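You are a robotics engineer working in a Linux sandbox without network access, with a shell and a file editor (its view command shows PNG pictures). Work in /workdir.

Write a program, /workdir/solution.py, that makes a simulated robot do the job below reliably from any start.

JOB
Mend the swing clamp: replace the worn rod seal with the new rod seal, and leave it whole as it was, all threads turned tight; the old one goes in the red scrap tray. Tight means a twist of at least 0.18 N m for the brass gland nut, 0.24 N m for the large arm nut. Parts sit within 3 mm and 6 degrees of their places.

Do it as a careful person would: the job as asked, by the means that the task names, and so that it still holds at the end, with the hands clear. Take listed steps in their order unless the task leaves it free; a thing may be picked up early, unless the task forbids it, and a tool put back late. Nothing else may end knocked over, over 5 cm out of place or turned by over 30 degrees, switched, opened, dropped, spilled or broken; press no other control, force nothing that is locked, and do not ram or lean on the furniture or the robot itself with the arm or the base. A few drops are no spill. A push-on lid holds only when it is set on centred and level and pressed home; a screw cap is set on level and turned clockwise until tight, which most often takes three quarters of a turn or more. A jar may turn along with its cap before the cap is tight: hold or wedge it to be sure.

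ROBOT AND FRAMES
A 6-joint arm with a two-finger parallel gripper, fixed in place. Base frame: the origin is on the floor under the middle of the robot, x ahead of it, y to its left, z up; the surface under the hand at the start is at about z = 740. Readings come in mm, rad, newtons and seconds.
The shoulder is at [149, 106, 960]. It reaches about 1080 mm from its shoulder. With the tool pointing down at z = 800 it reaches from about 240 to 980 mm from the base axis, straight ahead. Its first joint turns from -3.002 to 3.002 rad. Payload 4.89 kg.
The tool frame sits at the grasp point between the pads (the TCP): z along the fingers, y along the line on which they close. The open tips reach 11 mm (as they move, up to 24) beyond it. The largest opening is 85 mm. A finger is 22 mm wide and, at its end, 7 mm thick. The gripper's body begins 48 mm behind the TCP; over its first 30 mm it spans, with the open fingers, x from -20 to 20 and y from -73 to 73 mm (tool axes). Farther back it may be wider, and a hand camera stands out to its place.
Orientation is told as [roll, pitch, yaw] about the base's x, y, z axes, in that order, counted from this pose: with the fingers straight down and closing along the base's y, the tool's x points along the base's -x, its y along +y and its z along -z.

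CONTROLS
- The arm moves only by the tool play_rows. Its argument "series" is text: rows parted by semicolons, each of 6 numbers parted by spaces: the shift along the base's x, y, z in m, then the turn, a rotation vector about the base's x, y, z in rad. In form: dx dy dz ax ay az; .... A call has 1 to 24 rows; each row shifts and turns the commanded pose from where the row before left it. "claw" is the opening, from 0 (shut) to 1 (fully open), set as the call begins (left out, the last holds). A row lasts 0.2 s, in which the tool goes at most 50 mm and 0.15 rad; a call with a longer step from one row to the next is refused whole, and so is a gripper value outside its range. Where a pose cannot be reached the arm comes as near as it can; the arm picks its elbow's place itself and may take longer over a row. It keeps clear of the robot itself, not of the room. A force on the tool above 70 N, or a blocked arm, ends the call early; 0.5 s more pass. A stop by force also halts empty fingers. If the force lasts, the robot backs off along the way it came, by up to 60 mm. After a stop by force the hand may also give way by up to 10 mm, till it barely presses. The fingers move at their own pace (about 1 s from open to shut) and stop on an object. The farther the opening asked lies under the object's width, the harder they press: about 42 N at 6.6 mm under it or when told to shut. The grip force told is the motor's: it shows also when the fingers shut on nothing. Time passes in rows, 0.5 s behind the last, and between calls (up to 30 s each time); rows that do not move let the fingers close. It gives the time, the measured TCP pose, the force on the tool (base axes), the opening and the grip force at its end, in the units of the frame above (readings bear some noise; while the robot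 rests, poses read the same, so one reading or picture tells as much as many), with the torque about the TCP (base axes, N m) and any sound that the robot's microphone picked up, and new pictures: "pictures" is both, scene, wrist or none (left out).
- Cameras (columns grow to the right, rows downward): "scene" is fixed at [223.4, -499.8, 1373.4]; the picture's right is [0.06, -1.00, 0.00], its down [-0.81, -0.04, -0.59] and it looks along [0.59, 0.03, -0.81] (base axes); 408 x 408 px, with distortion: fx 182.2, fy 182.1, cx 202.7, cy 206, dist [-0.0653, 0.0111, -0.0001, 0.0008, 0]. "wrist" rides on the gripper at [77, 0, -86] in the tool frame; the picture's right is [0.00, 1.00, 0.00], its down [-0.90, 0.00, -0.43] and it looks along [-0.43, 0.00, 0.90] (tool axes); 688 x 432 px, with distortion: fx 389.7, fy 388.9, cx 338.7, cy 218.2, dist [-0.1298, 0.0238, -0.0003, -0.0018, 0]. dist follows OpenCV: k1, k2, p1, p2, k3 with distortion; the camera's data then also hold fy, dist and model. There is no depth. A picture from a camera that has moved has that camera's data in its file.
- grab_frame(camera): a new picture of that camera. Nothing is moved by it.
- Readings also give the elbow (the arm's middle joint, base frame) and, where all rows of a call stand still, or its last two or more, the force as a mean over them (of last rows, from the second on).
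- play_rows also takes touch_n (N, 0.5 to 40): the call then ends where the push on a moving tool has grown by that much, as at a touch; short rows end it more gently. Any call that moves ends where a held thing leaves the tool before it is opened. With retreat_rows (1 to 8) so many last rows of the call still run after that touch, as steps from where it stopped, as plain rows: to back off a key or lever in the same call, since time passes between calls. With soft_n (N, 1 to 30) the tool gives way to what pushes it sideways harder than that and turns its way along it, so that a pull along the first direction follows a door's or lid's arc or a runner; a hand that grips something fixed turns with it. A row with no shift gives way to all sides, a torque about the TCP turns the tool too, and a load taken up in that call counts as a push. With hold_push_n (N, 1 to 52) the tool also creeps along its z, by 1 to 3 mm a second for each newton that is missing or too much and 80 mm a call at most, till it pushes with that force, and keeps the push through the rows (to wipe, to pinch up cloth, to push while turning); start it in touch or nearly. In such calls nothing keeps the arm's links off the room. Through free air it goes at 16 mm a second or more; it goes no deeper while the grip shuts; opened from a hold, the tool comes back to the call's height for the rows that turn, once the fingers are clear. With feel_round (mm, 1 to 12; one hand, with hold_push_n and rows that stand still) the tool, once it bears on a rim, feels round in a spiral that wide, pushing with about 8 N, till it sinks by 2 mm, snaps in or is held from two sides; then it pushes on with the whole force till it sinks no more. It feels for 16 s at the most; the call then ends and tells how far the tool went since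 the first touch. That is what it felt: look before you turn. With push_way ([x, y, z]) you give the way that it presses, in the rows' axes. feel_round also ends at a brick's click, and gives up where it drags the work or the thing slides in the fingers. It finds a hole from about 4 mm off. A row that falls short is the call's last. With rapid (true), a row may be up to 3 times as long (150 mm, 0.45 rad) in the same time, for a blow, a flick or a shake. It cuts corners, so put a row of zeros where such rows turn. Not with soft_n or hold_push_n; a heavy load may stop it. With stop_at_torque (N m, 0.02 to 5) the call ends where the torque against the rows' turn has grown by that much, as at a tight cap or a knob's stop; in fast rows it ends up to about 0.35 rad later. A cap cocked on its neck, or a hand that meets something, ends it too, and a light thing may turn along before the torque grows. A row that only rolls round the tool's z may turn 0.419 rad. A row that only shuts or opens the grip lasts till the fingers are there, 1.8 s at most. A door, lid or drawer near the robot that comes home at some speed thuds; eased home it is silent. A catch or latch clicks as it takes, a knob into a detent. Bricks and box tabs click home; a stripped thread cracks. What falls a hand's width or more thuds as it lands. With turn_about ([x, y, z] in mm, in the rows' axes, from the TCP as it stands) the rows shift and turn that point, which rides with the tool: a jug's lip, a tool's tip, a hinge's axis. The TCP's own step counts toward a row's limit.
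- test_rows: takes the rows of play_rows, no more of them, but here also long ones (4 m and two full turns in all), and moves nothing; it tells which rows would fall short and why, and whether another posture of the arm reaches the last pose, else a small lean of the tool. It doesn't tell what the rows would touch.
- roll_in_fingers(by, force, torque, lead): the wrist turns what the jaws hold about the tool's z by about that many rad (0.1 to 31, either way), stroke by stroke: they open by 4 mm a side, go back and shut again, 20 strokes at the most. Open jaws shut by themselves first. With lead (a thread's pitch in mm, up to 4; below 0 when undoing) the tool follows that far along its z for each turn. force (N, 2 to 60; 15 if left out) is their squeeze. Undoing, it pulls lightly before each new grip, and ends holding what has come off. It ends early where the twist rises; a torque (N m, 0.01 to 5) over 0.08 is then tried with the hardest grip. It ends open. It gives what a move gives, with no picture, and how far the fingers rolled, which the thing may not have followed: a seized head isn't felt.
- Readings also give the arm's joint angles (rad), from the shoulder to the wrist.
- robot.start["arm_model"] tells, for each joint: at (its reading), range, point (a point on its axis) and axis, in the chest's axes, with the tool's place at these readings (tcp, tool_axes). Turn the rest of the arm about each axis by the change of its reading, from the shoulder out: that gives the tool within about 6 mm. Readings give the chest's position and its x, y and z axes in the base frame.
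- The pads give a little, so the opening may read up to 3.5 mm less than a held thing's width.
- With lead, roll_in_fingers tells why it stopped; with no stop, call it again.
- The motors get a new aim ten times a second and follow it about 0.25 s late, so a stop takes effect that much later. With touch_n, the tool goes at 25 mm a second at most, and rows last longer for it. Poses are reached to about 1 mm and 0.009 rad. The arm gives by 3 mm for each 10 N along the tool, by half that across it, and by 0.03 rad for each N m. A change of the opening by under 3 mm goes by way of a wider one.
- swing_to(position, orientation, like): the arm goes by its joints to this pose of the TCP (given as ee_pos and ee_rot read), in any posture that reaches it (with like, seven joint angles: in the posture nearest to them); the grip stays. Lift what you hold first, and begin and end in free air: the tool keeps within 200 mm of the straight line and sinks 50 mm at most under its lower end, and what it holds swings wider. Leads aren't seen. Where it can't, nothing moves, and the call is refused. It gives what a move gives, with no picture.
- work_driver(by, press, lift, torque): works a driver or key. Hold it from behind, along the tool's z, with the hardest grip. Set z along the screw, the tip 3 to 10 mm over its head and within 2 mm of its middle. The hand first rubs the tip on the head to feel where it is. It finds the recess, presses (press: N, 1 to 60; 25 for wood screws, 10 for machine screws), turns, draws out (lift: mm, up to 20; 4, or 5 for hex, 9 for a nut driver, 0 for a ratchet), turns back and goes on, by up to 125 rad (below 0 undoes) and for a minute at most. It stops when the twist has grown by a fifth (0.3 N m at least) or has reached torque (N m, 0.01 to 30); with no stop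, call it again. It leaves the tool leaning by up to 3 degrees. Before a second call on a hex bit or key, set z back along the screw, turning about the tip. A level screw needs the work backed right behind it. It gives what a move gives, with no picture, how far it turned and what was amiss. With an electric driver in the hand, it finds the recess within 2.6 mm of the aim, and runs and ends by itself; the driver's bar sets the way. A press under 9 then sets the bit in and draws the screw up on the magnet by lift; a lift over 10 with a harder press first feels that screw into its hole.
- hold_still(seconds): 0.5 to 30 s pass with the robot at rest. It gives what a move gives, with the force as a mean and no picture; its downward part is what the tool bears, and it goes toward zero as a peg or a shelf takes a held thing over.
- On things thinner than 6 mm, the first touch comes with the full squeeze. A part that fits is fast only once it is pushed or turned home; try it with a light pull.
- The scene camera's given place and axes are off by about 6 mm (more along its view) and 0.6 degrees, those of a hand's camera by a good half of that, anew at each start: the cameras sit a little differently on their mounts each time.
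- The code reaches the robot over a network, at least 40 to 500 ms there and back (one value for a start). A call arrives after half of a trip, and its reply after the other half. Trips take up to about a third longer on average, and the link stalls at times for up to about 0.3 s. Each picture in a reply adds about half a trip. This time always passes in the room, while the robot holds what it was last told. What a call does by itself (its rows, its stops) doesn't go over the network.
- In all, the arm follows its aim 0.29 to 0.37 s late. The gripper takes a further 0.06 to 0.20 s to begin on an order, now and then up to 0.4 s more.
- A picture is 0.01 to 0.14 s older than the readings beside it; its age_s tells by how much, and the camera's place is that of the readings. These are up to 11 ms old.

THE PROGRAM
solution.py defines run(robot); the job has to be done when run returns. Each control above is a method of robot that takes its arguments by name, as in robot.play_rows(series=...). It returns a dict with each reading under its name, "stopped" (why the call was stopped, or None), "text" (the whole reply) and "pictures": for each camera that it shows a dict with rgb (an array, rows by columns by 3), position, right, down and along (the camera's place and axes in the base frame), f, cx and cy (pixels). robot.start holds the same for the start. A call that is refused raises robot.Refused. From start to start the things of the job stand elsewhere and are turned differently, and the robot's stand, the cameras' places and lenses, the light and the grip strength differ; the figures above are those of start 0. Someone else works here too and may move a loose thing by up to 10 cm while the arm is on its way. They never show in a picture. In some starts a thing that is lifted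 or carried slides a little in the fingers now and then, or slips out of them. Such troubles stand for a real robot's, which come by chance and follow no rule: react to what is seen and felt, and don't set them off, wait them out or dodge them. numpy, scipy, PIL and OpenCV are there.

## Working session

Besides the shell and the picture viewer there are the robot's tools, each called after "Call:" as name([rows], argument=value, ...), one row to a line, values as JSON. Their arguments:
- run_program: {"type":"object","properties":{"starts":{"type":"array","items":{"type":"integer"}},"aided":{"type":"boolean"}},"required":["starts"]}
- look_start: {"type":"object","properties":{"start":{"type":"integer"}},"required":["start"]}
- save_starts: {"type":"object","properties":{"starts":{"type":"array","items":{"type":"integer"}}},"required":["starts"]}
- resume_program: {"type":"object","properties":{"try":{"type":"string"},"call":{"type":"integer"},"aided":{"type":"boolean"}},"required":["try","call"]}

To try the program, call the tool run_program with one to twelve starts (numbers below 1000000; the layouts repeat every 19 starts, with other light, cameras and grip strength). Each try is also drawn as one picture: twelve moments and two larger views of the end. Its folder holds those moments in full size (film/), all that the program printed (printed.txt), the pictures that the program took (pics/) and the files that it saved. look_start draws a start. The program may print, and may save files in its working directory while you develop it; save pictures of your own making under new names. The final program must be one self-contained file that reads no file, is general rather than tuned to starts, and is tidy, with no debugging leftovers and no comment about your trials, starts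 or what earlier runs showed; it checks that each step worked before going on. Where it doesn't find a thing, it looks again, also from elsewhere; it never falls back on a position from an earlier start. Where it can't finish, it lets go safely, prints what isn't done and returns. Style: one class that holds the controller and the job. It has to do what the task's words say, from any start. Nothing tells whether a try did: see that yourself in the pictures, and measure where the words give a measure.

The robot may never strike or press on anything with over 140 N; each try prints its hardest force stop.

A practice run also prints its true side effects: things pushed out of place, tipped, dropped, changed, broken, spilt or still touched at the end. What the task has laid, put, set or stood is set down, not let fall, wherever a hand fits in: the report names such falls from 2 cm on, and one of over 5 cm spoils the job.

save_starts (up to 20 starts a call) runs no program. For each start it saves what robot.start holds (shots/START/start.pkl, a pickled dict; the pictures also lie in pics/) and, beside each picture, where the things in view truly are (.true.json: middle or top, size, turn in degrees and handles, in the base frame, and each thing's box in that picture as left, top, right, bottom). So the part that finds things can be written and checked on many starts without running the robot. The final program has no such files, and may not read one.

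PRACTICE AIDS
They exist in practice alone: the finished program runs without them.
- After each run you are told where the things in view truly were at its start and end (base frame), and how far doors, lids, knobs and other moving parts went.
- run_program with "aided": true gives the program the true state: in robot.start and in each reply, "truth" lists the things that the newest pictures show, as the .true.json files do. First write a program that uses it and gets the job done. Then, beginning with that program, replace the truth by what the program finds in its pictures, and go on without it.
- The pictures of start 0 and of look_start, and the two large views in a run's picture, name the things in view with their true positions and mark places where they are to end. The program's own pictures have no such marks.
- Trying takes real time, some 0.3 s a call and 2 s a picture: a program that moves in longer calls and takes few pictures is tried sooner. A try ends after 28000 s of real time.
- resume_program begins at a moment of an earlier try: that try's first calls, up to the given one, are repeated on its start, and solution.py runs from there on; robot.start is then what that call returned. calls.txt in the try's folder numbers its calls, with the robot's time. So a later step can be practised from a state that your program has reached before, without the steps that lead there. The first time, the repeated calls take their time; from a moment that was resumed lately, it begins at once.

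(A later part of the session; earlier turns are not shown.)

View /workdir/pics/m.png

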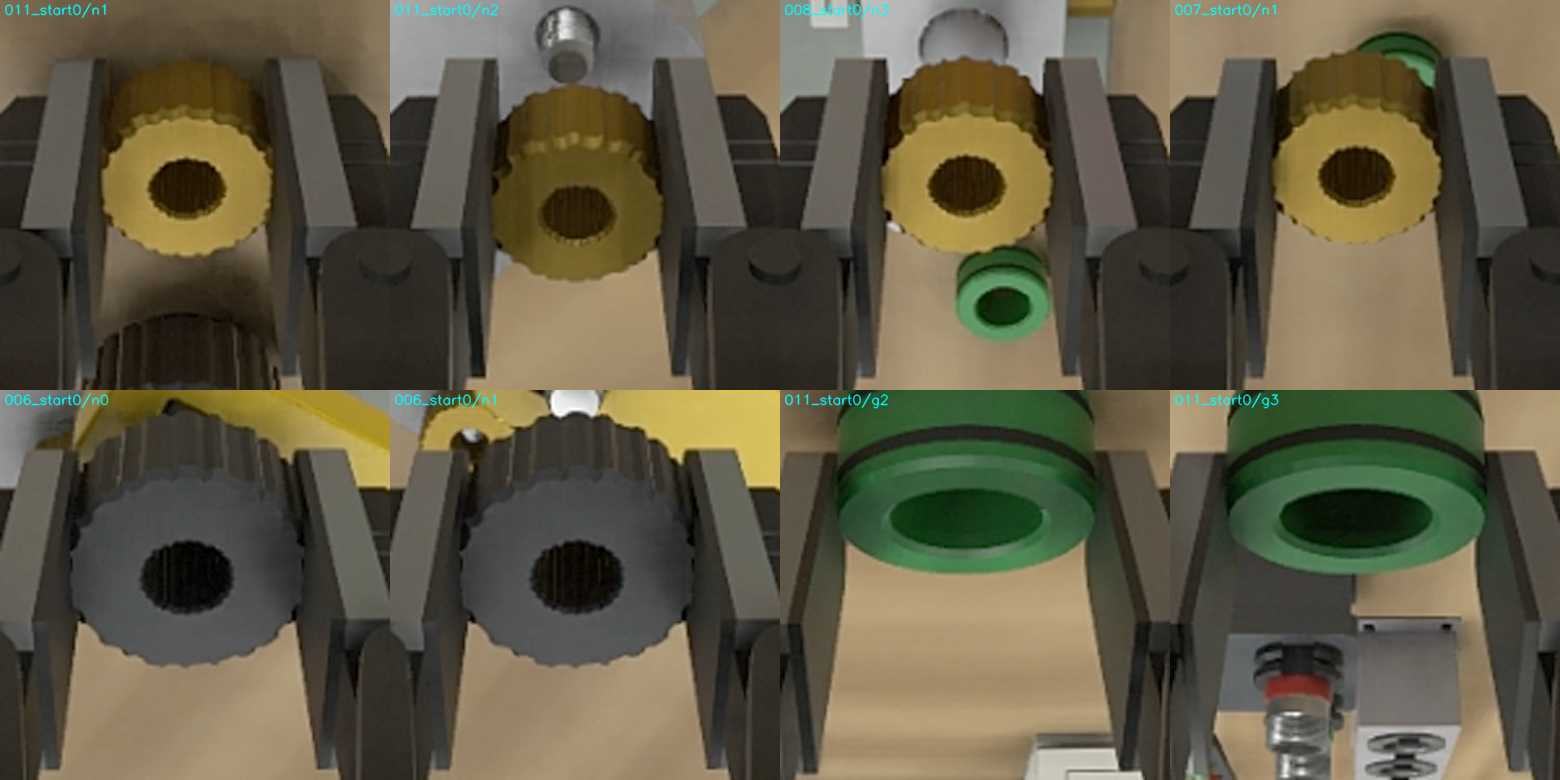

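```bash
cd /workdir; cat > dev/geo.py <<'EOF'
import numpy as np, cv2, pickle, sys
from scipy.spatial.transform import Rotation as Rot
def load(n):
    d=pickle.load(open('/workdir/runs/'+n+'.pkl','rb')); return d
def cam(pic,off=np.zeros(6)):
    A=np.array([pic['right'],pic['down'],pic['along']]).T
    u,s,vt=np.linalg.svd(A);A=u@vt
    return np.array(pic['position'])+A@off[:3], A@Rot.from_rotvec(off[3:]).as_matrix()
def proj(pic,P,off=np.zeros(6)):
    c,A=cam(pic,off); Q=(P-c)@A; x,y=Q[...,0]/Q[...,2],Q[...,1]/Q[...,2]
    k1,k2,p1,p2,k3=pic['dist']; r=x*x+y*y; g=1+r*(k1+r*(k2+r*k3))
    return np.stack([pic['cx']+pic['f']*(x*g+2*p1*x*y+p2*(r+2*x*x)),pic['cy']+pic['fy']*(y*g+p1*(r+2*y*y)+2*p2*x*y)],-1)
def ortho(pic,o,ex,ey,ra,rb,s,off=np.zeros(6),grid=10):
    a=np.arange(ra[0],ra[1],1/s);b=np.arange(rb[1],rb[0],-1/s)
    P=np.array(o)+a[None,:,None]*np.array(ex)+b[:,None,None]*np.array(ey)
    u=proj(pic,P,off).astype(np.float32)
    im=cv2.remap(pic['rgb'],u[...,0],u[...,1],cv2.INTER_CUBIC)[:,:,::-1]
    im=np.ascontiguousarray((255*(im/255.)**0.75).astype(np.uint8)); ov=im.copy()
    for g in range(int(np.ceil(ra[0]/grid))*grid,int(ra[1]),grid):
        x=int(round((g-ra[0])*s)); cv2.line(ov,(x,0),(x,9999),(255,255,0),1); cv2.putText(im,str(g),(x+1,10),0,0.33,(0,0,255),1)
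    for g in range(int(np.ceil(rb[0]/grid))*grid,int(rb[1]),grid):
        y=int(round((rb[1]-g)*s)); cv2.line(ov,(0,y),(9999,y),(255,255,0),1); cv2.putText(im,str(g),(0,y-1),0,0.33,(0,0,255),1)
    return cv2.addWeighted(im,0.75,ov,0.25,0)
if __name__=='__main__':
    C=np.array([790,-220,740.])
    a=ortho(load('009_start0/b2')['pic'],C+[0,0,8],[0,1,0],[-1,0,0],(-90,90),(-50,130),4.5)
    b=ortho(load('009_start0/b4')['pic'],C+[0,0,8],[0,1,0],[-1,0,0],(-90,90),(-50,130),4.5)
    c=ortho(load('008_start0/b4')['pic'],C,[1,0,0],[0,0,1],(-100,40),(-5,175),4.5)
    cv2.imwrite('/workdir/pics/m.png',np.hstack([a,b,c]))
EOF
python3 dev/geo.py
```

```text
(no output)
```

View /workdir/pics/m.png

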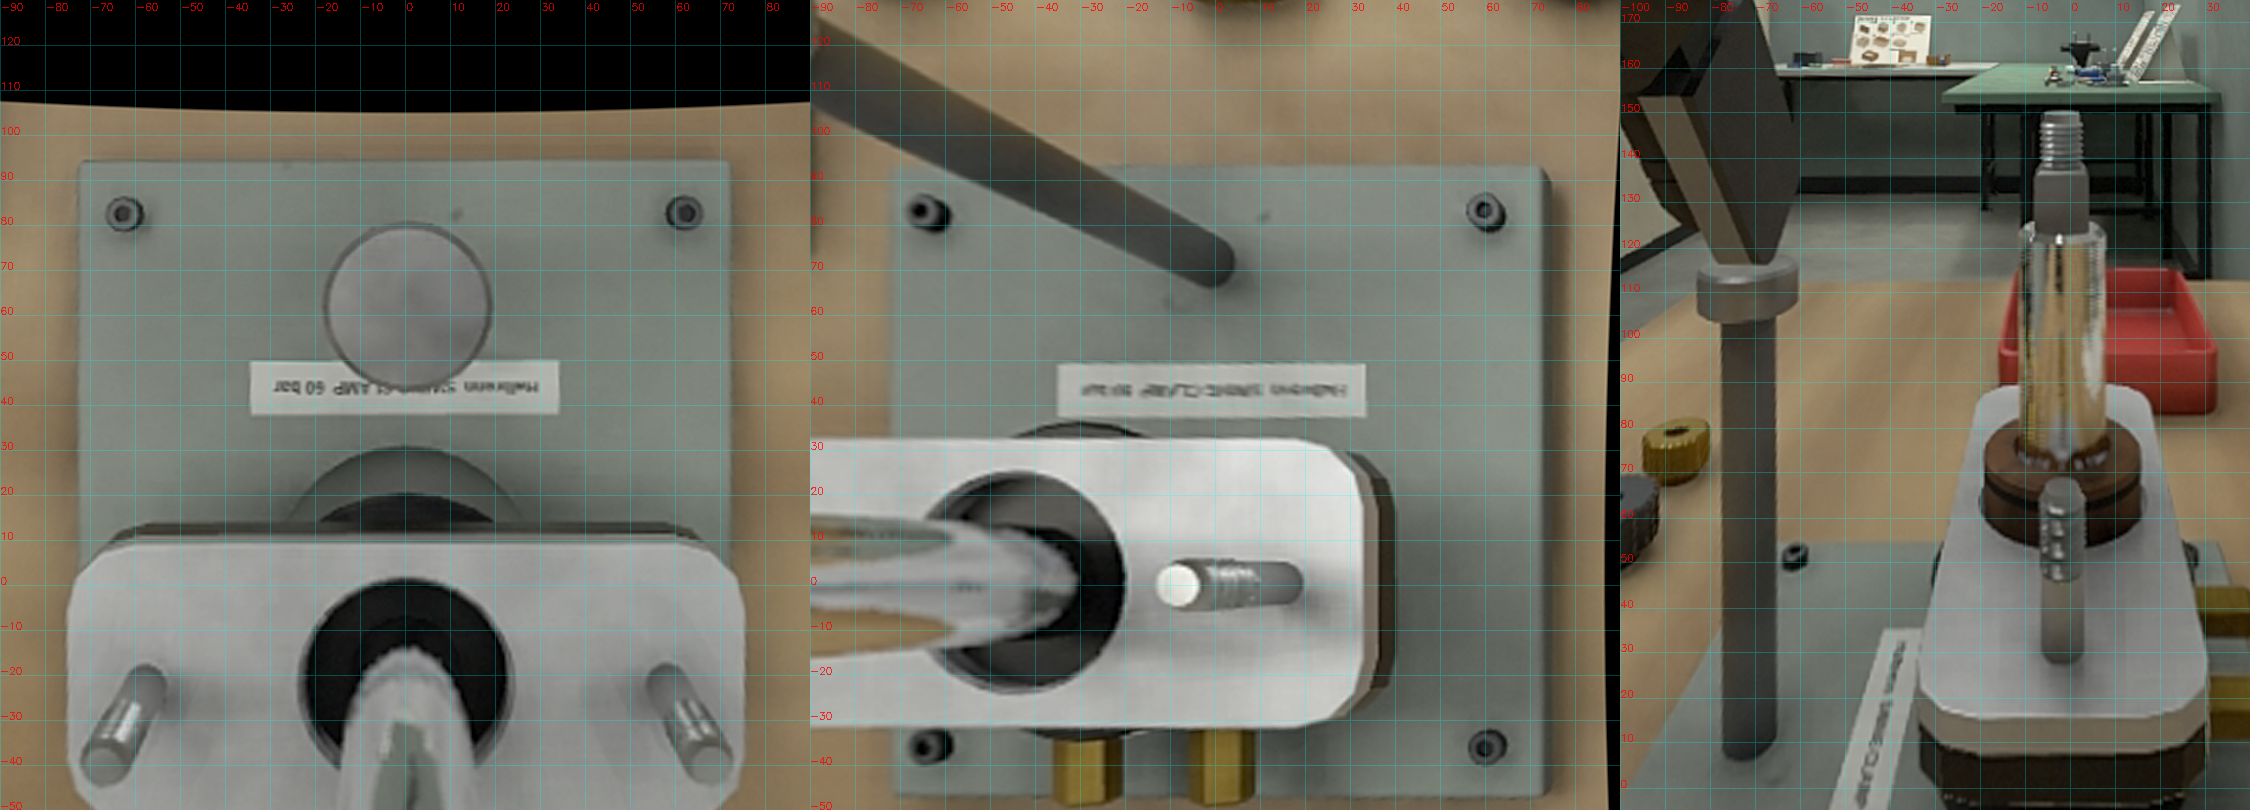

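```bash
cd /workdir; cat > dev/geofit.py <<'EOF'
import numpy as np, cv2, sys
sys.path.insert(0,'/workdir/dev')
from geo import *
from scipy.optimize import least_squares
from scipy.ndimage import map_coordinates
def circle(cx,cy,r,z,n=32):
    a=np.arange(n)*2*np.pi/n
    return np.c_[cx+r*np.cos(a),cy+r*np.sin(a),np.full(n,z)], np.c_[-np.sin(a),np.cos(a),0*a]
def rect(cx,cy,hx,hy,r,z,nx=16,ny=16):
    P=[];T=[]
    for s in (1,-1):
        t=np.linspace(-1,1,nx); P.append(np.c_[cx+t*(hx-r),np.full(nx,cy+s*hy),np.full(nx,z)]); T.append(np.tile([-s,0,0],(nx,1)))
        t=np.linspace(-1,1,ny); P.append(np.c_[np.full(ny,cx+s*hx),cy+t*(hy-r),np.full(ny,z)]); T.append(np.tile([0,s,0],(ny,1)))
    return np.vstack(P),np.vstack(T).astype(float)
def sil(cx,cy,r,z0,z1,eye,n=8):
    d=eye[:2]-[cx,cy];L=np.linalg.norm(d);a=np.arctan2(d[1],d[0]);b=np.arccos(min(1,r/L))
    z=np.linspace(z0,z1,n)
    P=np.vstack([np.c_[np.full(n,cx+r*np.cos(a+s*b)),np.full(n,cy+r*np.sin(a+s*b)),z] for s in (1,-1)])
    return P,np.tile([0,0,1.],(2*n,1))
def hidden(P,eye,solids):
    out=np.zeros(len(P),bool);D=eye-P
    for cx,cy,hx,hy,r,z0,z1 in solids:
        t0=(z0+.3-P[:,2])/D[:,2];t1=(z1-.3-P[:,2])/D[:,2];a=np.maximum(np.minimum(t0,t1),0);b=np.minimum(np.maximum(t0,t1),1)
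        t=a[:,None]+(b-a)[:,None]*np.linspace(0,1,14)
        qx=np.abs(P[:,:1]+t*D[:,:1]-cx)-hx+r;qy=np.abs(P[:,1:2]+t*D[:,1:2]-cy)-hy+r
        sd=np.hypot(np.maximum(qx,0),np.maximum(qy,0))+np.minimum(np.maximum(qx,qy),0)-r
        out|=(b>a)&(sd.min(1)<-0.5)
    return out
G=dict(bx=-23.5,bhx=70.5,bhy=72,bz=8,fhx=25,fhy=60,fz=66,fr=19,phx=25,phy=60,pz=84,pr=10,pr2=5,postx=-70,postr=11,postz=116,shaft=6,rod=9,thr=5,stud=4,study=46,
       ax=-35,ahx=50,ahy=15,az=143,sq=6.5,nr=11.5,nh=4,nz=102,Nr=15.5,Nh=5,Nz=163,lx=-44,lhx=6,lhy=34,sr=18,si=10,sz=78,rodz=153,studz=92)
def model(g,state,eye):
    E={'base':rect(g['bx'],0,g['bhx'],g['bhy'],5,g['bz'],24,24),'label':rect(g['lx'],0,g['lhx'],g['lhy'],2,g['bz'],3,12),'shaft':sil(g['postx'],0,g['shaft'],20,100,eye),'post':sil(g['postx'],0,g['postr'],g['postz']-6,g['postz']-2,eye,3),'posttop':circle(g['postx'],0,g['postr']-1,g['postz'])}
    S=[(-23.5,0,70,72,2,0,8),(0,0,30,30,30,8,54),(0,0,25,60,12,54,66),(-70,0,7,7,7,8,108),(-70,0,11,11,11,108,116),(0,0,9,9,9,66,126),(0,0,7,7,3,126,141),(0,0,5,5,5,141,153),(40,0,14,22,0,20,36)]
    E['rod']=sil(0,0,g['rod'],90,122,eye)
    for s in (1,-1): S.append((0,46*s,4,4,4,66,92))
    if 'p' in state:
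        E['plate']=rect(0,0,g['phx'],g['phy'],15,g['pz'],6,24); S.append((0,0,25,60,12,66,84)); E['ph']=circle(0,0,g['pr'],g['pz'])
        for s in (1,-1):
            if 'b' in state:
                E['nut%d'%s]=circle(0,46*s,g['nr'],g['nz']);E['nuth%d'%s]=circle(0,46*s,g['nh'],g['nz'],16);S.append((0,46*s,12,12,12,84,102))
            else: E['ph%d'%s]=circle(0,s*g['study'],g['pr2'],g['pz'],16)
    else:
        E['flange']=rect(0,0,g['fhx'],g['fhy'],15,g['fz'],6,24)
        for s in (1,-1): E['stud%d'%s]=sil(0,s*g['study'],g['stud'],70,88,eye)
        if 's' in state: E['seal']=sil(0,0,g['sr'],68,76,eye,4);S.append((0,0,18,18,18,66,78));E['si']=circle(0,0,g['si'],78)
        else: E['rec']=circle(0,0,g['fr'],g['fz'])
    if 'a' in state:
        E['arm']=rect(g['ax'],0,g['ahx'],g['ahy'],9,g['az'],24,5);S.append((-35,0,50,15,8,126,143))
        if 'n' in state: E['N']=circle(0,0,g['Nr'],g['Nz']);E['Nh']=circle(0,0,g['Nh'],g['Nz'],16);S.append((0,0,16,16,16,143,163))
        else: E['sq']=rect(0,0,g['sq'],g['sq'],1.5,143,6,6)
    if 'n' not in state: E['thr']=sil(0,0,g['thr'],144,151,eye,4);E['tip']=circle(0,0,g['thr']-1,g['rodz'],16)
    return E,S
def search(img,u,n,L):
    s=np.arange(-L-1,L+1.01,.5);t=np.c_[-n[:,1],n[:,0]]
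    prof=0
    for k in (-1,0,1):
        q=(u[:,None]+s[None,:,None]*n[:,None]+k*t[:,None]).astype(np.float32)
        prof=prof+cv2.remap(img,q[...,0],q[...,1],cv2.INTER_CUBIC)/3
    g=np.linalg.norm(prof[:,2:]-prof[:,:-2],axis=2);s=s[1:-1]
    pk=(g[:,1:-1]>=g[:,:-2])&(g[:,1:-1]>=g[:,2:])
    i=np.argmax(g[:,1:-1]*pk*np.exp(-(s[1:-1]/L)**2),1)+1;r=np.arange(len(u))
    a,b,c=g[r,i-1],g[r,i],g[r,i+1]
    return s[i]+.25*(a-c)/np.minimum(a-2*b+c,-1e-6), b*pk[r,i-1]
views=[('003_start0/c%d'%i,'pban') for i in range(8)]+[('006_start0/b0','pba')]+[('006_start0/b%d'%i,'pb') for i in (1,2,3)]+[('008_start0/b1','p')]+[('008_start0/b%d'%i,'s') for i in (2,3,4,5)]+[('009_start0/b%d'%i,'') for i in (2,3,4)]
C=np.array([790,-220,740.])
D=[load(n)['pic'] for n,_ in views]
I=[cv2.GaussianBlur(np.sqrt(p['rgb'].astype(np.float32)/255),(0,0),.6) for p in D]
keys=list(G);v=np.r_[np.zeros(6),[G[k] for k in keys]];v0=v.copy()
def pts(v,i):
    g=dict(zip(keys,v[6:]));eye=cam(D[i],v[:6])[0]-C;E,S=model(g,views[i][1],eye)
    return np.vstack([e[0] for e in E.values()]),np.vstack([e[1] for e in E.values()]),S,eye,sum([[k]*len(e[0]) for k,e in E.items()],[])
for it,L in enumerate((9,7,5,4,3,2.5,2,2)):
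    M=[]
    for i in range(len(D)):
        P,T,S,eye,nm=pts(v,i);u=proj(D[i],P+C,v[:6]);t=proj(D[i],P+C+T*.1,v[:6])-u;t/=np.linalg.norm(t,axis=1)[:,None];n=np.c_[-t[:,1],t[:,0]]
        ok=~hidden(P,eye,S)&(u[:,0]>10)&(u[:,0]<678)&(u[:,1]>10)&(u[:,1]<422)&((u[:,1]<262)|(np.abs(u[:,0]-341)<118))
        s,w=search(I[i],u,n,L);ok&=w>0.03
        M.append((ok,n[ok],(u+n*s[:,None])[ok],np.array(nm)[ok]))
    def f(v):
        return np.concatenate([((proj(D[i],pts(v,i)[0][ok]+C,v[:6])-m)*n).sum(1) for i,(ok,n,m,_) in enumerate(M)]+[(v[6:]-v0[6:])*(30 if it<2 else .2)])
    r=least_squares(f,v,loss='cauchy',f_scale=max(.4,L/5),x_scale=np.r_[1,1,1,.005,.005,.005,np.ones(len(keys))],max_nfev=8);v=r.x
    print(L,np.round(v[:6],4),np.median(np.abs(r.fun)).round(3))
print({k:round(float(x),2) for k,x in zip(keys,v[6:])})
k=0
for i,(ok,n,m,nm) in enumerate(M): print(views[i][0][-3:],'%.2f'%np.median(np.abs(r.fun[k:k+len(n)])),end=' ');k+=len(n)
np.save('/workdir/dev/off0.npy',v[:6])
ims=[]
for i in (0,6,8,13):
    im=cv2.resize(D[i]['rgb'][:,:,::-1],None,fx=3,fy=3,interpolation=cv2.INTER_CUBIC);ok=M[i][0]
    for q in proj(D[i],pts(v,i)[0][ok]+C,v[:6]): cv2.circle(im,tuple(np.round((q+.5)*3-.5).astype(int)),1,(0,0,255),-1)
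    ims.append(im[:1000,640:1440])
cv2.imwrite('/workdir/pics/m.png',np.hstack(ims)[:, :])
EOF
time python3 dev/geofit.py
```

```text
9 [-6.3550e-01  1.6206e+00 -7.2053e+00 -4.3000e-03  1.8000e-03  2.8000e-03] 0.942
7 [-5.7650e-01  2.5912e+00 -8.0023e+00 -1.4000e-03  1.5000e-03  3.3000e-03] 0.678
5 [-5.9640e-01  2.3552e+00 -8.3071e+00 -2.2000e-03  1.5000e-03  3.5000e-03] 0.604
4 [-5.4850e-01  2.2717e+00 -9.2151e+00 -2.3000e-03  1.2000e-03  3.8000e-03] 0.531
3 [-5.6280e-01  2.2879e+00 -8.6540e+00 -2.2000e-03  1.4000e-03  3.5000e-03] 0.535
2.5 [-5.5380e-01  2.0817e+00 -8.5561e+00 -2.3000e-03  1.4000e-03  3.5000e-03] 0.432
2 [-5.4810e-01  1.8023e+00 -8.1321e+00 -2.9000e-03  1.4000e-03  3.3000e-03] 0.428
2 [-5.0340e-01  1.6960e+00 -8.0174e+00 -2.8000e-03  1.2000e-03  3.5000e-03] 0.393
{'bx': -24.03, 'bhx': 71.84, 'bhy': 74.44, 'bz': 9.62, 'fhx': 26.05, 'fhy': 59.88, 'fz': 65.92, 'fr': -19.01, 'phx': 26.05, 'phy': 59.88, 'pz': 83.82, 'pr': -149.67, 'pr2': 5.0, 'postx': -73.09, 'postr': 10.96, 'postz': 120.07, 'shaft': 5.95, 'rod': 9.43, 'thr': 5.05, 'stud': 273.23, 'study': -256.11, 'ax': -36.32, 'ahx': 49.69, 'ahy': 14.92, 'az': 143.29, 'sq': 6.93, 'nr': 11.5, 'nh': 4.0, 'nz': 102.0, 'Nr': 16.4, 'Nh': 4.3, 'Nz': 162.67, 'lx': -44.23, 'lhx': 6.12, 'lhy': 35.09, 'sr': 19.08, 'si': 10.63, 'sz': 78.0, 'rodz': 154.04, 'studz': 92.0}
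/c0 0.28 /c1 0.50 /c2 0.31 /c3 0.36 /c4 0.59 /c5 0.42 /c6 0.32 /c7 0.30 /b0 0.42 /b1 0.29 /b2 0.57 /b3 0.37 /b1 0.32 /b2 0.42 /b3 0.39 /b4 0.76 /b5 0.38 /b2 0.26 /b3 0.44 /b4 0.47 /workdir/dev/geofit.py:16: RuntimeWarning: invalid value encountered in arccos
  d=eye[:2]-[cx,cy];L=np.linalg.norm(d);a=np.arctan2(d[1],d[0]);b=np.arccos(min(1,r/L))

real	0m36.464s
user	0m41.252s
sys	0m0.217s
```

```bash
cd /workdir; python3 - <<'EOF'
s=open('dev/geofit.py').read()
s=s.replace("v=np.r_[np.zeros(6),[G[k] for k in keys]]","G.update(bx=-24,bhx=72,bhy=74,bz=10,postx=-73,postz=120,ax=-36,rodz=154);v=np.r_[-.5,1.7,-8,-.003,.001,.003,[G[k] for k in keys]]")
a=s.index("    def f(v):");b=s.index("print({k:round")
s=s[:a]+'''    def f(v):
        return np.concatenate([((proj(D[i],pts(v,i)[0][ok]+C,v[:6])-m)*n).sum(1) for i,(ok,n,m,_) in enumerate(M)])
    h=np.r_[1,1,1,.005,.005,.005,np.ones(len(keys))]
    r0=f(v);J=np.array([(f(v+.01*h*e)-r0)/.01 for e in np.eye(len(v))]).T;dx=np.zeros(len(v))
    for _ in range(15):
        res=r0+J@dx;w=1/(1+(res/max(.35,L/6))**2);dx=-np.linalg.solve(J.T@(w[:,None]*J)+np.eye(len(v))*.5,J.T@(w*r0))
    v=v+dx*h
    class r: fun=res
    print(L,np.round(v[:6],4).tolist(),np.median(np.abs(r.fun)).round(3))
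'''+s[b:]
s=s.replace("(9,7,5,4,3,2.5,2,2)","(5,4,4,3,3,2.5,2,2,2)")
open('dev/geofit.py','w').write(s)
EOF
time python3 dev/geofit.py | tail -4
```

```text
2 [-0.5163, 1.9234, -8.2625, -0.0021, 0.0012, 0.0036] 0.404
2 [-0.5048, 1.8871, -8.2716, -0.0022, 0.0012, 0.0036] 0.4
{'bx': -24.05, 'bhx': 71.91, 'bhy': 74.52, 'bz': 9.57, 'fhx': 26.04, 'fhy': 59.96, 'fz': 65.96, 'fr': 19.04, 'phx': 24.38, 'phy': 61.16, 'pz': 80.17, 'pr': 10.77, 'pr2': 5.09, 'postx': -73.11, 'postr': 10.96, 'postz': 120.2, 'shaft': 6.0, 'rod': 9.4, 'thr': 5.03, 'stud': 2.9, 'study': 46.62, 'ax': -36.31, 'ahx': 49.73, 'ahy': 14.95, 'az': 143.41, 'sq': 6.94, 'nr': 11.37, 'nh': 4.13, 'nz': 101.63, 'Nr': 16.44, 'Nh': 4.32, 'Nz': 162.81, 'lx': -44.28, 'lhx': 6.13, 'lhy': 35.14, 'sr': 19.08, 'si': 10.63, 'sz': 78.0, 'rodz': 154.16, 'studz': 92.0}
/c0 0.31 /c1 0.49 /c2 0.36 /c3 0.36 /c4 0.57 /c5 0.42 /c6 0.31 /c7 0.29 /b0 0.43 /b1 0.33 /b2 0.54 /b3 0.42 /b1 0.33 /b2 0.43 /b3 0.41 /b4 0.80 /b5 0.36 /b2 0.28 /b3 0.44 /b4 0.44 
real	0m7.212s
user	0m8.211s
sys	0m0.149s
```

View /workdir/pics/m.png

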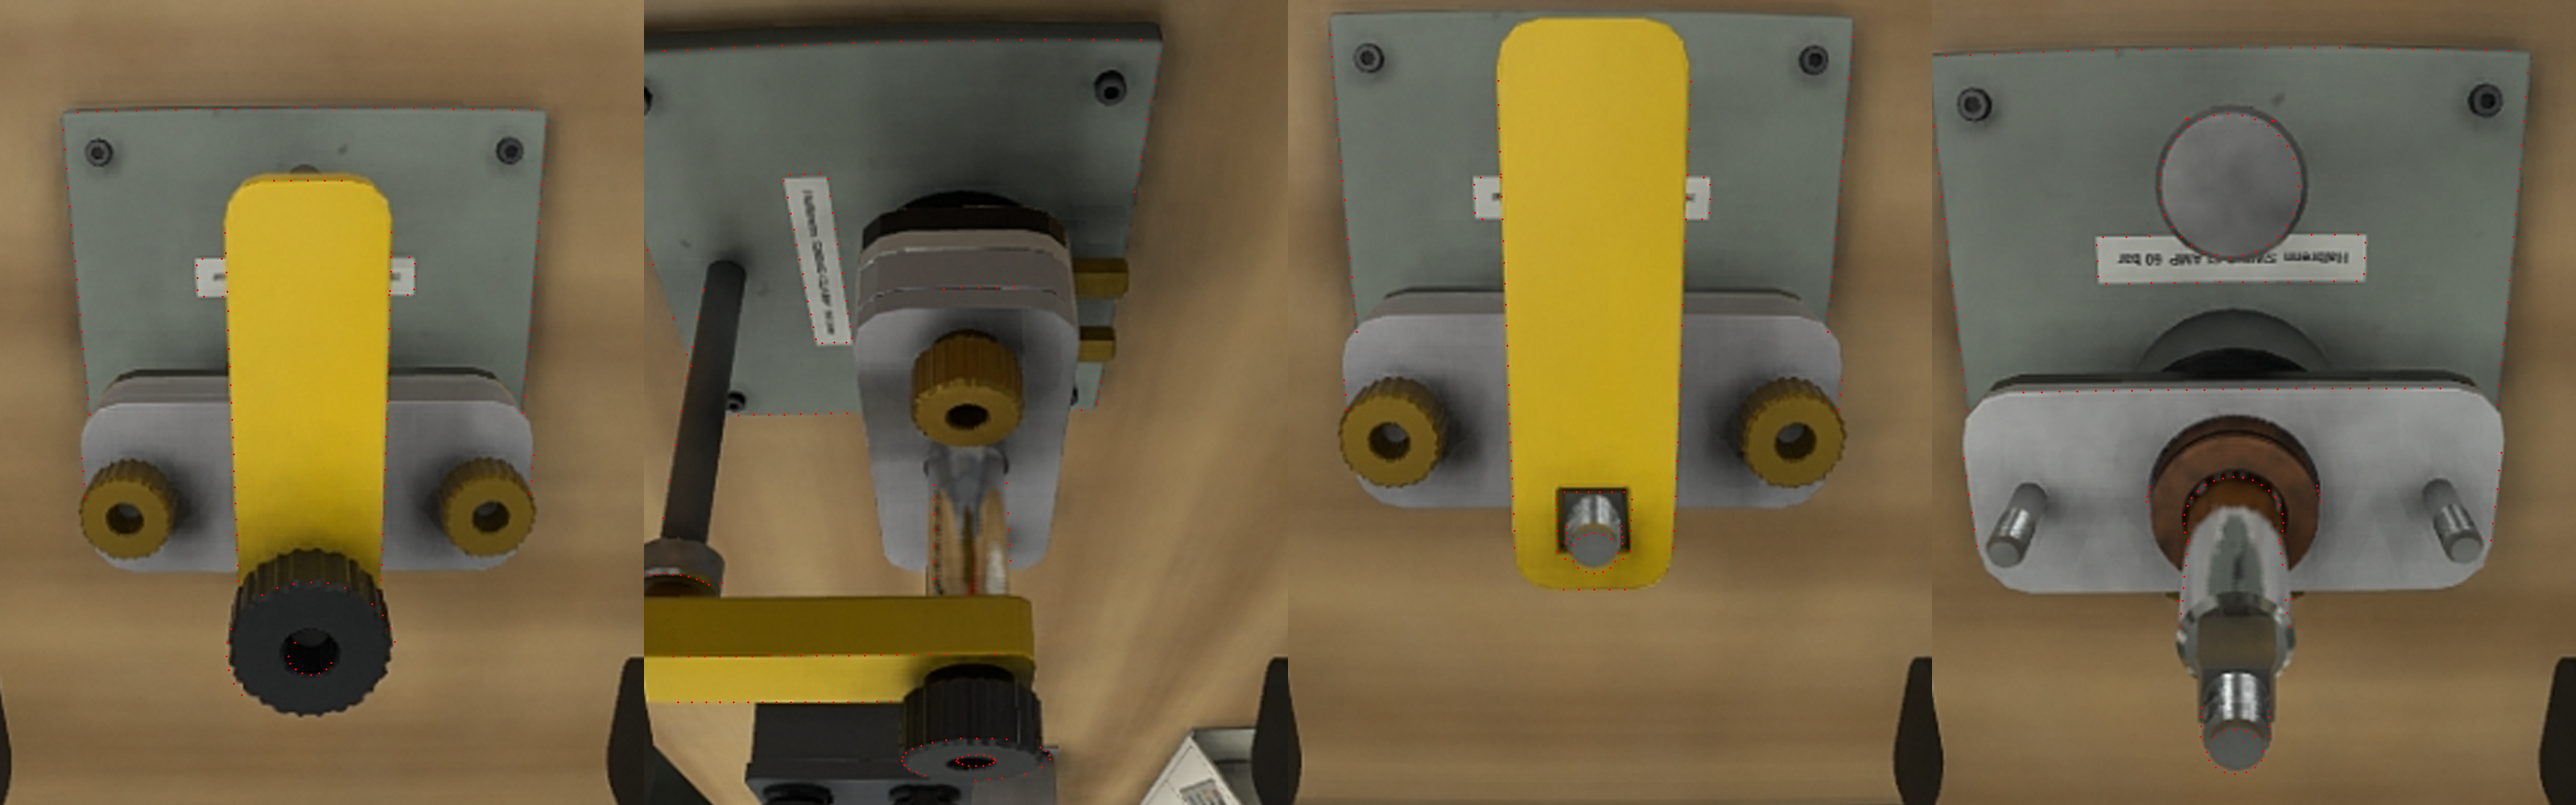

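```bash
cd /workdir; python3 -c "
import pickle
for s in range(6):
    p=pickle.load(open(f'shots/{s}/start.pkl','rb'))['pictures']['wrist']; print(p['f'],p['fy'],p['cx'],p['cy'],p['dist'],p['age_s'])
"; python3 - <<'EOF'
s=open('dev/geofit.py').read()
s=s.replace("G.update(","G.update(df=0,dcx=0,dcy=0,dk=0,")
s=s.replace("def pts(v,i):","""def PI(v,i):
    g=dict(zip(keys,v[6:]));p=dict(D[i]);p['f']+=g['df']*FR;p['fy']+=g['df']*FR;p['cx']+=g['dcx']*FR;p['cy']+=g['dcy']*FR;p['dist']=p['dist']+np.array([g['dk']*.005*FR,0,0,0,0]);return p
FR=float(sys.argv[1])
def pts(v,i):""").replace("proj(D[i],","proj(PI(v,i),")
s=s.replace("(z1-.3-P[:,2])","(z1-1.5-P[:,2])")
s=s.replace("np.save(","""
print()
for i,(ok,n,m,nm) in enumerate(M):
    P=pts(v,i)[0][ok]+C
    fr=lambda o:((proj(PI(v,i),P+o,v[:6])-m)*n).sum(1)
    q=least_squares(fr,np.zeros(3),loss='cauchy',f_scale=.3);print(views[i][0][-3:],np.round(q.x,2),'%.2f'%np.median(np.abs(q.fun)),end='; ')
np.save(""")
open('dev/geofit2.py','w').write(s)
EOF
python3 dev/geofit2.py 1 | tail -4; echo; python3 dev/geofit2.py 0 | tail -4
```

```text
389.7 388.9 338.7 218.2 [-0.1298  0.0238 -0.0003 -0.0018  0.    ] 0.038
389.7 388.9 338.7 218.2 [-0.1298  0.0238 -0.0003 -0.0018  0.    ] 0.038
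389.7 388.9 338.7 218.2 [-0.1298  0.0238 -0.0003 -0.0018  0.    ] 0.03
389.7 388.9 338.7 218.2 [-0.1298  0.0238 -0.0003 -0.0018  0.    ] 0.072
389.7 388.9 338.7 218.2 [-0.1298  0.0238 -0.0003 -0.0018  0.    ] 0.083
389.7 388.9 338.7 218.2 [-0.1298  0.0238 -0.0003 -0.0018  0.    ] 0.017
Traceback (most recent call last):
  File "/workdir/dev/geofit2.py", line 78, in <module>
    P,T,S,eye,nm=pts(v,i);u=proj(PI(v,i),P+C,v[:6]);t=proj(PI(v,i),P+C+T*.1,v[:6])-u;t/=np.linalg.norm(t,axis=1)[:,None];n=np.c_[-t[:,1],t[:,0]]
                                 ~~^^^^^
  File "/workdir/dev/geofit2.py", line 70, in PI
    g=dict(zip(keys,v[6:]));p=dict(D[i]);p['f']+=g['df']*FR;p['fy']+=g['df']*FR;p['cx']+=g['dcx']*FR;p['cy']+=g['dcy']*FR;p['dist']=p['dist']+np.array([g['dk']*.005*FR,0,0,0,0]);return p
                                                 ~^^^^^^
KeyError: 'df'
Traceback (most recent call last):
  File "/workdir/dev/geofit2.py", line 78, in <module>
    P,T,S,eye,nm=pts(v,i);u=proj(PI(v,i),P+C,v[:6]);t=proj(PI(v,i),P+C+T*.1,v[:6])-u;t/=np.linalg.norm(t,axis=1)[:,None];n=np.c_[-t[:,1],t[:,0]]
                                 ~~^^^^^
  File "/workdir/dev/geofit2.py", line 70, in PI
    g=dict(zip(keys,v[6:]));p=dict(D[i]);p['f']+=g['df']*FR;p['fy']+=g['df']*FR;p['cx']+=g['dcx']*FR;p['cy']+=g['dcy']*FR;p['dist']=p['dist']+np.array([g['dk']*.005*FR,0,0,0,0]);return p
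                                                 ~^^^^^^
KeyError: 'df'
```

```bash
cd /workdir; sed -i 's/^keys=list(G);G.update(df=0,dcx=0,dcy=0,dk=0,/G.update(df=0,dcx=0,dcy=0,dk=0);keys=list(G);G.update(/' dev/geofit2.py; python3 dev/geofit2.py 1 | tail -4; echo; python3 dev/geofit2.py 0 | tail -4
```

```text
2 [-0.6478, 2.2582, -9.5362, 0.031, -0.0041, 0.0021] 0.438
{'bx': -23.86, 'bhx': 71.63, 'bhy': 74.32, 'bz': 10.68, 'fhx': 25.59, 'fhy': 59.94, 'fz': 66.02, 'fr': 19.04, 'phx': 25.26, 'phy': 60.16, 'pz': 83.5, 'pr': 11.15, 'pr2': 5.07, 'postx': -73.06, 'postr': 10.96, 'postz': 120.75, 'shaft': 6.09, 'rod': 9.43, 'thr': 5.01, 'stud': 3.24, 'study': 46.43, 'ax': -36.03, 'ahx': 49.81, 'ahy': 14.91, 'az': 143.94, 'sq': 6.96, 'nr': 11.41, 'nh': 4.13, 'nz': 101.7, 'Nr': 16.05, 'Nh': 4.67, 'Nz': 163.03, 'lx': -44.24, 'lhx': 6.08, 'lhy': 35.24, 'sr': 19.02, 'si': 10.46, 'sz': 78.0, 'rodz': 154.4, 'studz': 92.0, 'df': 1.14, 'dcx': -2.55, 'dcy': -13.33, 'dk': 8.58}
/c0 0.39 /c1 0.43 /c2 0.23 /c3 0.58 /c4 0.61 /c5 0.48 /c6 0.57 /c7 0.72 /b0 0.49 /b1 0.38 /b2 0.75 /b3 0.45 /b1 0.26 /b2 0.55 /b3 0.22 /b4 0.94 /b5 0.34 /b2 0.32 /b3 0.24 /b4 0.59 
/c0 [ 0.04 -0.09 -0.59] 0.30; /c1 [-0.07 -0.24 -0.06] 0.29; /c2 [ 0.06  0.19 -0.16] 0.21; /c3 [-0.39  0.35 -0.31] 0.57; /c4 [-0.53  0.27 -0.65] 0.43; /c5 [ 0.02 -0.64 -0.01] 0.24; /c6 [-0.19 -0.53 -0.03] 0.54; /c7 [-0.24 -0.7  -0.47] 0.54; /b0 [-0.26 -0.16 -0.1 ] 0.34; /b1 [-0.02  0.11 -0.46] 0.32; /b2 [-0.69  1.13 -0.55] 0.49; /b3 [-0.37 -0.22  0.24] 0.43; /b1 [ 0.15  0.03 -0.42] 0.24; /b2 [-0.11  0.26 -0.13] 0.34; /b3 [0.05 0.08 0.  ] 0.22; /b4 [-0.53  0.31  0.32] 0.61; /b5 [ 0.26 -0.29 -0.21] 0.28; /b2 [ 0.12 -0.05 -0.29] 0.30; /b3 [-0.06 -0.12  0.08] 0.22; /b4 [-0.09  0.19  0.33] 0.54; 
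2 [-0.517, 1.9974, -8.3118, -0.003, 0.0014, 0.0032] 0.451
{'bx': -23.97, 'bhx': 71.71, 'bhy': 74.35, 'bz': 10.17, 'fhx': 25.92, 'fhy': 59.93, 'fz': 66.21, 'fr': 19.03, 'phx': 25.41, 'phy': 60.14, 'pz': 83.42, 'pr': 11.25, 'pr2': 5.15, 'postx': -72.96, 'postr': 10.95, 'postz': 120.4, 'shaft': 6.08, 'rod': 9.42, 'thr': 5.08, 'stud': 3.09, 'study': 46.46, 'ax': -36.3, 'ahx': 49.84, 'ahy': 14.93, 'az': 143.74, 'sq': 6.95, 'nr': 11.35, 'nh': 4.07, 'nz': 101.41, 'Nr': 16.4, 'Nh': 4.33, 'Nz': 163.13, 'lx': -44.05, 'lhx': 6.1, 'lhy': 35.08, 'sr': 19.04, 'si': 10.6, 'sz': 78.0, 'rodz': 154.42, 'studz': 92.0, 'df': 0.0, 'dcx': 0.0, 'dcy': 0.0, 'dk': 0.0}
/c0 0.42 /c1 0.45 /c2 0.32 /c3 0.62 /c4 0.63 /c5 0.41 /c6 0.47 /c7 0.50 /b0 0.52 /b1 0.37 /b2 0.80 /b3 0.44 /b1 0.28 /b2 0.40 /b3 0.39 /b4 0.94 /b5 0.40 /b2 0.30 /b3 0.40 /b4 0.47 
/c0 [ 0.13 -0.14 -0.79] 0.30; /c1 [ 0.22 -0.28 -0.19] 0.27; /c2 [ 0.17  0.25 -0.26] 0.26; /c3 [-0.31 -1.23  0.48] 0.57; /c4 [-0.54 -0.11 -0.24] 0.41; /c5 [ 0.12 -0.79 -0.18] 0.25; /c6 [-0.28  0.4   0.32] 0.53; /c7 [-0.24 -0.36 -0.21] 0.44; /b0 [-0.2  -0.16 -0.77] 0.26; /b1 [ 0.01  0.13 -0.67] 0.28; /b2 [-0.75  0.57 -0.27] 0.50; /b3 [-0.07 -0.   -0.  ] 0.42; /b1 [ 0.19  0.03 -0.74] 0.21; /b2 [-0.06  0.3  -0.21] 0.20; /b3 [-0.27 -0.19  0.24] 0.31; /b4 [-0.46 -0.16  0.61] 0.40; /b5 [ 0.36 -0.44 -0.31] 0.28; /b2 [ 0.17 -0.01 -0.45] 0.22; /b3 [-0.3  -0.35  0.26] 0.38; /b4 [0.1  0.33 0.43] 0.44; 
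```

```bash
cd /workdir; cat >> dev/geofit2.py <<'EOF'
ims=[]
for i in (4,10,15):
    im=cv2.resize(D[i]['rgb'][:,:,::-1],None,fx=3,fy=3,interpolation=cv2.INTER_CUBIC);ok,n,m,nm=M[i]
    im=(255*(im/255.)**.7).astype(np.uint8)
    U=proj(PI(v,i),pts(v,i)[0][ok]+C,v[:6])
    for q,nn,mm in zip(U,n,m):
        e=(mm-q)@nn; a=np.round((q+.5)*3-.5).astype(int); b=np.round((q+nn*e*6+.5)*3-.5).astype(int)
        cv2.line(im,tuple(a),tuple(b),(255,0,0),1);cv2.circle(im,tuple(a),1,(0,0,255),-1)
    ims.append(im[:950,780:1580])
cv2.imwrite('/workdir/pics/m.png',np.hstack(ims)[:, :])
EOF
python3 dev/geofit2.py 0 >/dev/null
```

```text
(no output)
```

View /workdir/pics/m.png

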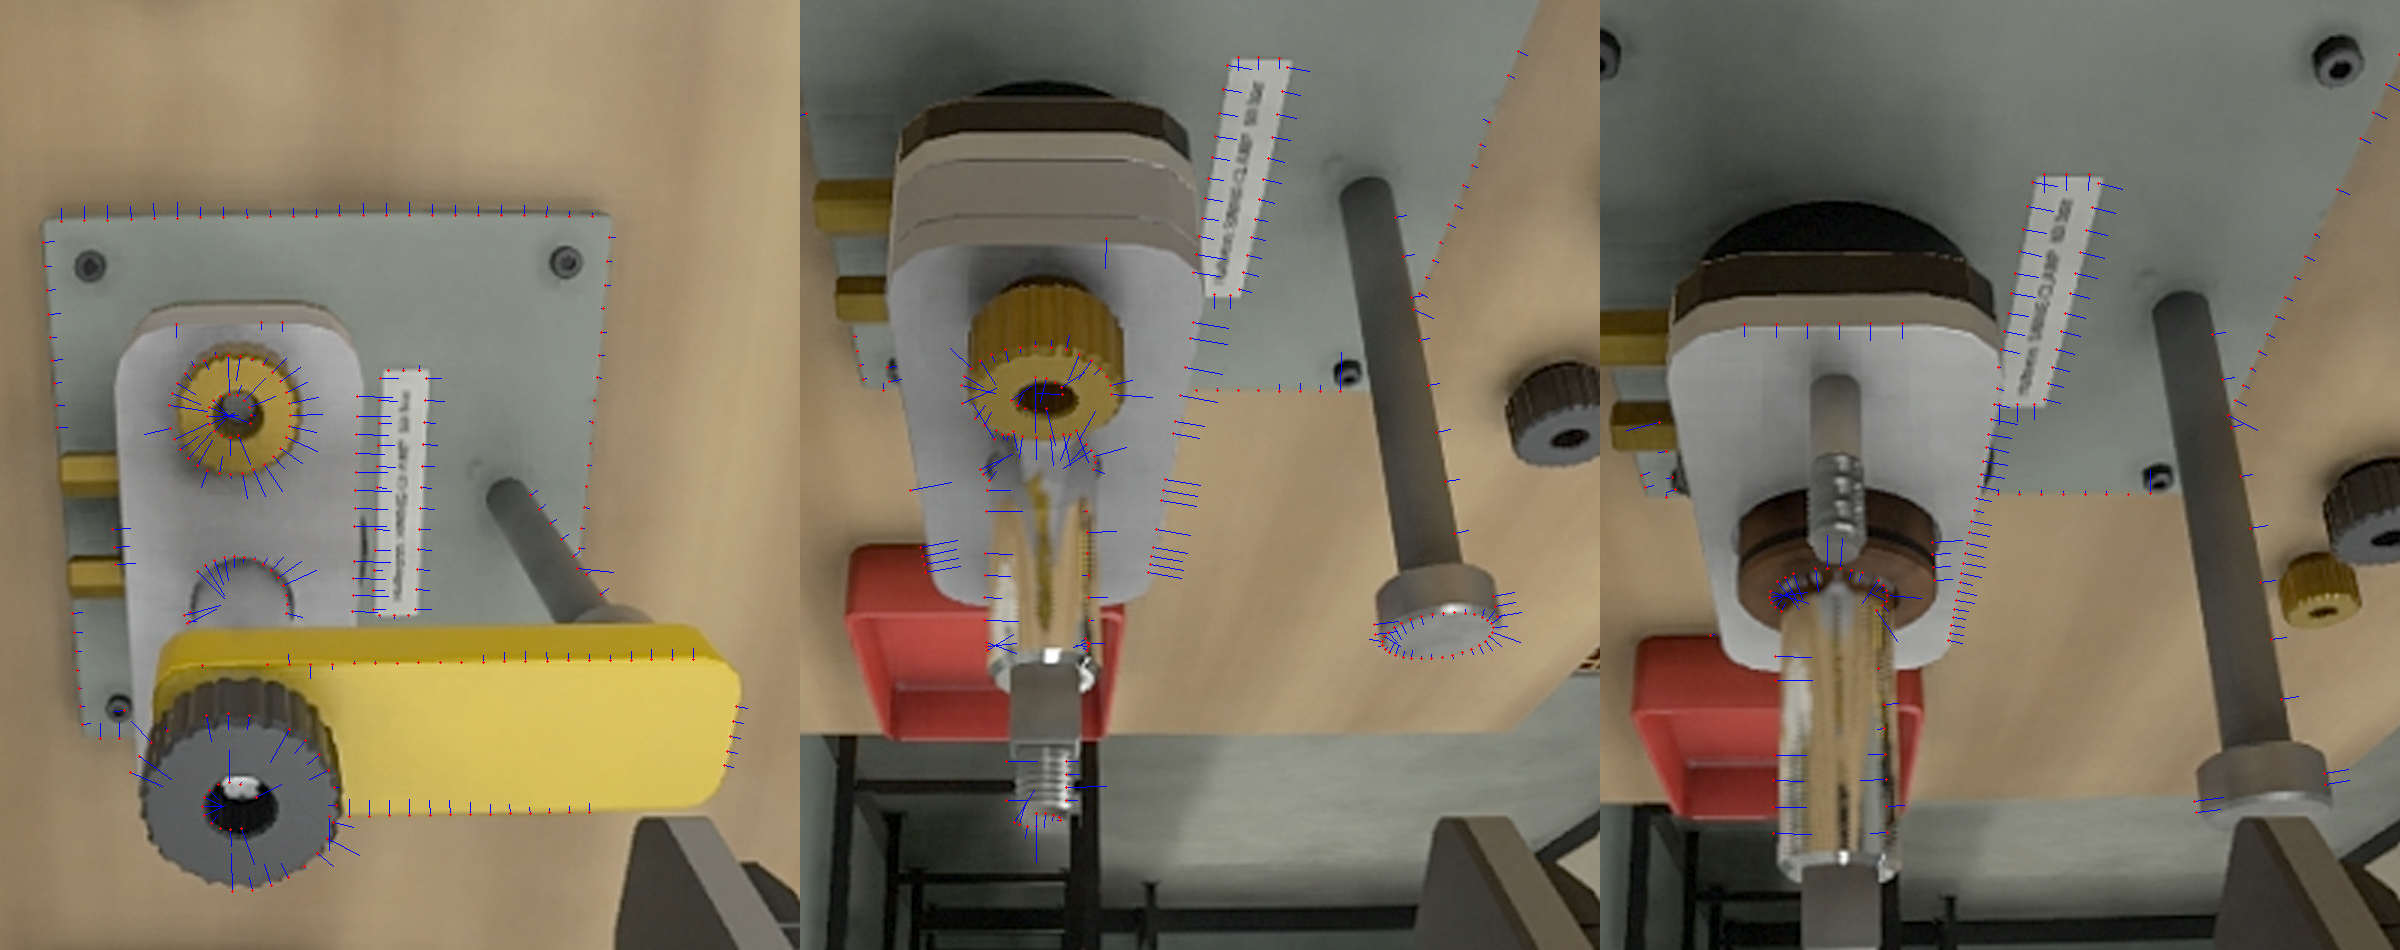

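```bash
cd /workdir; python3 - <<'EOF'
s=open('dev/geofit2.py').read()
s=s.replace("G.update(df=0,","G.update(ox=0,oy=0,oyaw=0,df=0,")
s=s.replace("return np.vstack([e[0] for e in E.values()]),","return np.vstack([e[0] for e in E.values()])@Rot.from_rotvec([0,0,g['oyaw']*.005]).as_matrix().T+[g['ox'],g['oy'],0],")
s=s.replace("~hidden(P,eye,S)","~hidden(P-[v[6+keys.index('ox')],v[6+keys.index('oy')],0],eye,S)")
s=s.replace("Nh=5,","Nh=5.3,").replace("(5,4,4,3,3,2.5,2,2,2)","(5,5,4,4,4,3,3,3,2.5,2,2,2)").replace("(0,0,25,60,12,54,66)","(0,0,24.5,59,12,54,66)").replace("(0,0,25,60,12,66,84)","(0,0,24,59,12,66,84)")
open('dev/geofit2.py','w').write(s)
EOF
python3 dev/geofit2.py 0 | tail -4;  python3 dev/geofit2.py 1 | tail -4 | head -2
```

```text
2 [-1.3817, 1.4173, -7.8695, -0.0036, 0.0045, 0.0015] 0.308
{'bx': -22.71, 'bhx': 71.89, 'bhy': 74.63, 'bz': 9.36, 'fhx': 24.91, 'fhy': 59.89, 'fz': 66.03, 'fr': 19.02, 'phx': 24.88, 'phy': 59.71, 'pz': 84.0, 'pr': 11.09, 'pr2': 4.95, 'postx': -71.9, 'postr': 10.96, 'postz': 119.93, 'shaft': 5.86, 'rod': 9.82, 'thr': 4.9, 'stud': 3.8, 'study': 46.02, 'ax': -35.14, 'ahx': 49.7, 'ahy': 14.89, 'az': 143.17, 'sq': 6.81, 'nr': 11.77, 'nh': 4.46, 'nz': 101.39, 'Nr': 15.84, 'Nh': 5.33, 'Nz': 162.51, 'lx': -43.01, 'lhx': 6.12, 'lhy': 35.16, 'sr': 18.01, 'si': 11.09, 'sz': 78.0, 'rodz': 154.37, 'studz': 92.0, 'ox': -1.23, 'oy': -0.37, 'oyaw': 0.33, 'df': 0.0, 'dcx': 0.0, 'dcy': 0.0, 'dk': 0.0}
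/c0 0.21 /c1 0.36 /c2 0.23 /c3 0.29 /c4 0.41 /c5 0.33 /c6 0.29 /c7 0.27 /b0 0.38 /b1 0.26 /b2 0.29 /b3 0.32 /b1 0.28 /b2 0.47 /b3 0.26 /b4 0.30 /b5 0.33 /b2 0.20 /b3 0.42 /b4 0.27 
/c0 [ 0.11 -0.01 -0.35] 0.21; /c1 [ 0.25 -0.12 -0.27] 0.26; /c2 [-0.09 -0.32  0.18] 0.19; /c3 [ 0.11 -0.26  0.18] 0.26; /c4 [-0.31  0.01 -0.23] 0.25; /c5 [-0.19 -0.08  0.08] 0.22; /c6 [-0.02  0.    0.04] 0.28; /c7 [ 0.    0.03 -0.19] 0.26; /b0 [-0.09 -0.12 -0.13] 0.25; /b1 [-0.01  0.18  0.06] 0.18; /b2 [ 0.01 -0.11  0.18] 0.31; /b3 [-0.14 -0.37  0.08] 0.22; /b1 [0.12 0.1  0.05] 0.18; /b2 [-0.15  0.34 -0.  ] 0.19; /b3 [-0.07 -0.14  0.17] 0.21; /b4 [-0.06  0.05  0.35] 0.24; /b5 [ 0.08 -0.07 -0.26] 0.21; /b2 [ 0.06  0.02 -0.12] 0.21; /b3 [-0.21 -0.46  0.31] 0.20; /b4 [0.05 0.24 0.01] 0.20; 2 [-1.3295, 1.29, -7.9654, 0.0025, 0.0025, 0.0017] 0.303
{'bx': -22.59, 'bhx': 71.61, 'bhy': 74.41, 'bz': 9.87, 'fhx': 24.96, 'fhy': 59.93, 'fz': 66.09, 'fr': 19.06, 'phx': 24.92, 'phy': 59.77, 'pz': 84.06, 'pr': 11.11, 'pr2': 4.92, 'postx': -71.89, 'postr': 10.93, 'postz': 119.96, 'shaft': 5.82, 'rod': 9.84, 'thr': 4.9, 'stud': 3.8, 'study': 46.06, 'ax': -35.11, 'ahx': 49.67, 'ahy': 14.89, 'az': 143.24, 'sq': 6.82, 'nr': 11.79, 'nh': 4.45, 'nz': 101.45, 'Nr': 15.85, 'Nh': 5.32, 'Nz': 162.57, 'lx': -43.0, 'lhx': 6.1, 'lhy': 35.12, 'sr': 18.05, 'si': 11.1, 'sz': 78.0, 'rodz': 154.39, 'studz': 92.0, 'ox': -1.22, 'oy': -0.37, 'oyaw': 0.23, 'df': -0.55, 'dcx': -0.71, 'dcy': -2.73, 'dk': 3.96}
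```

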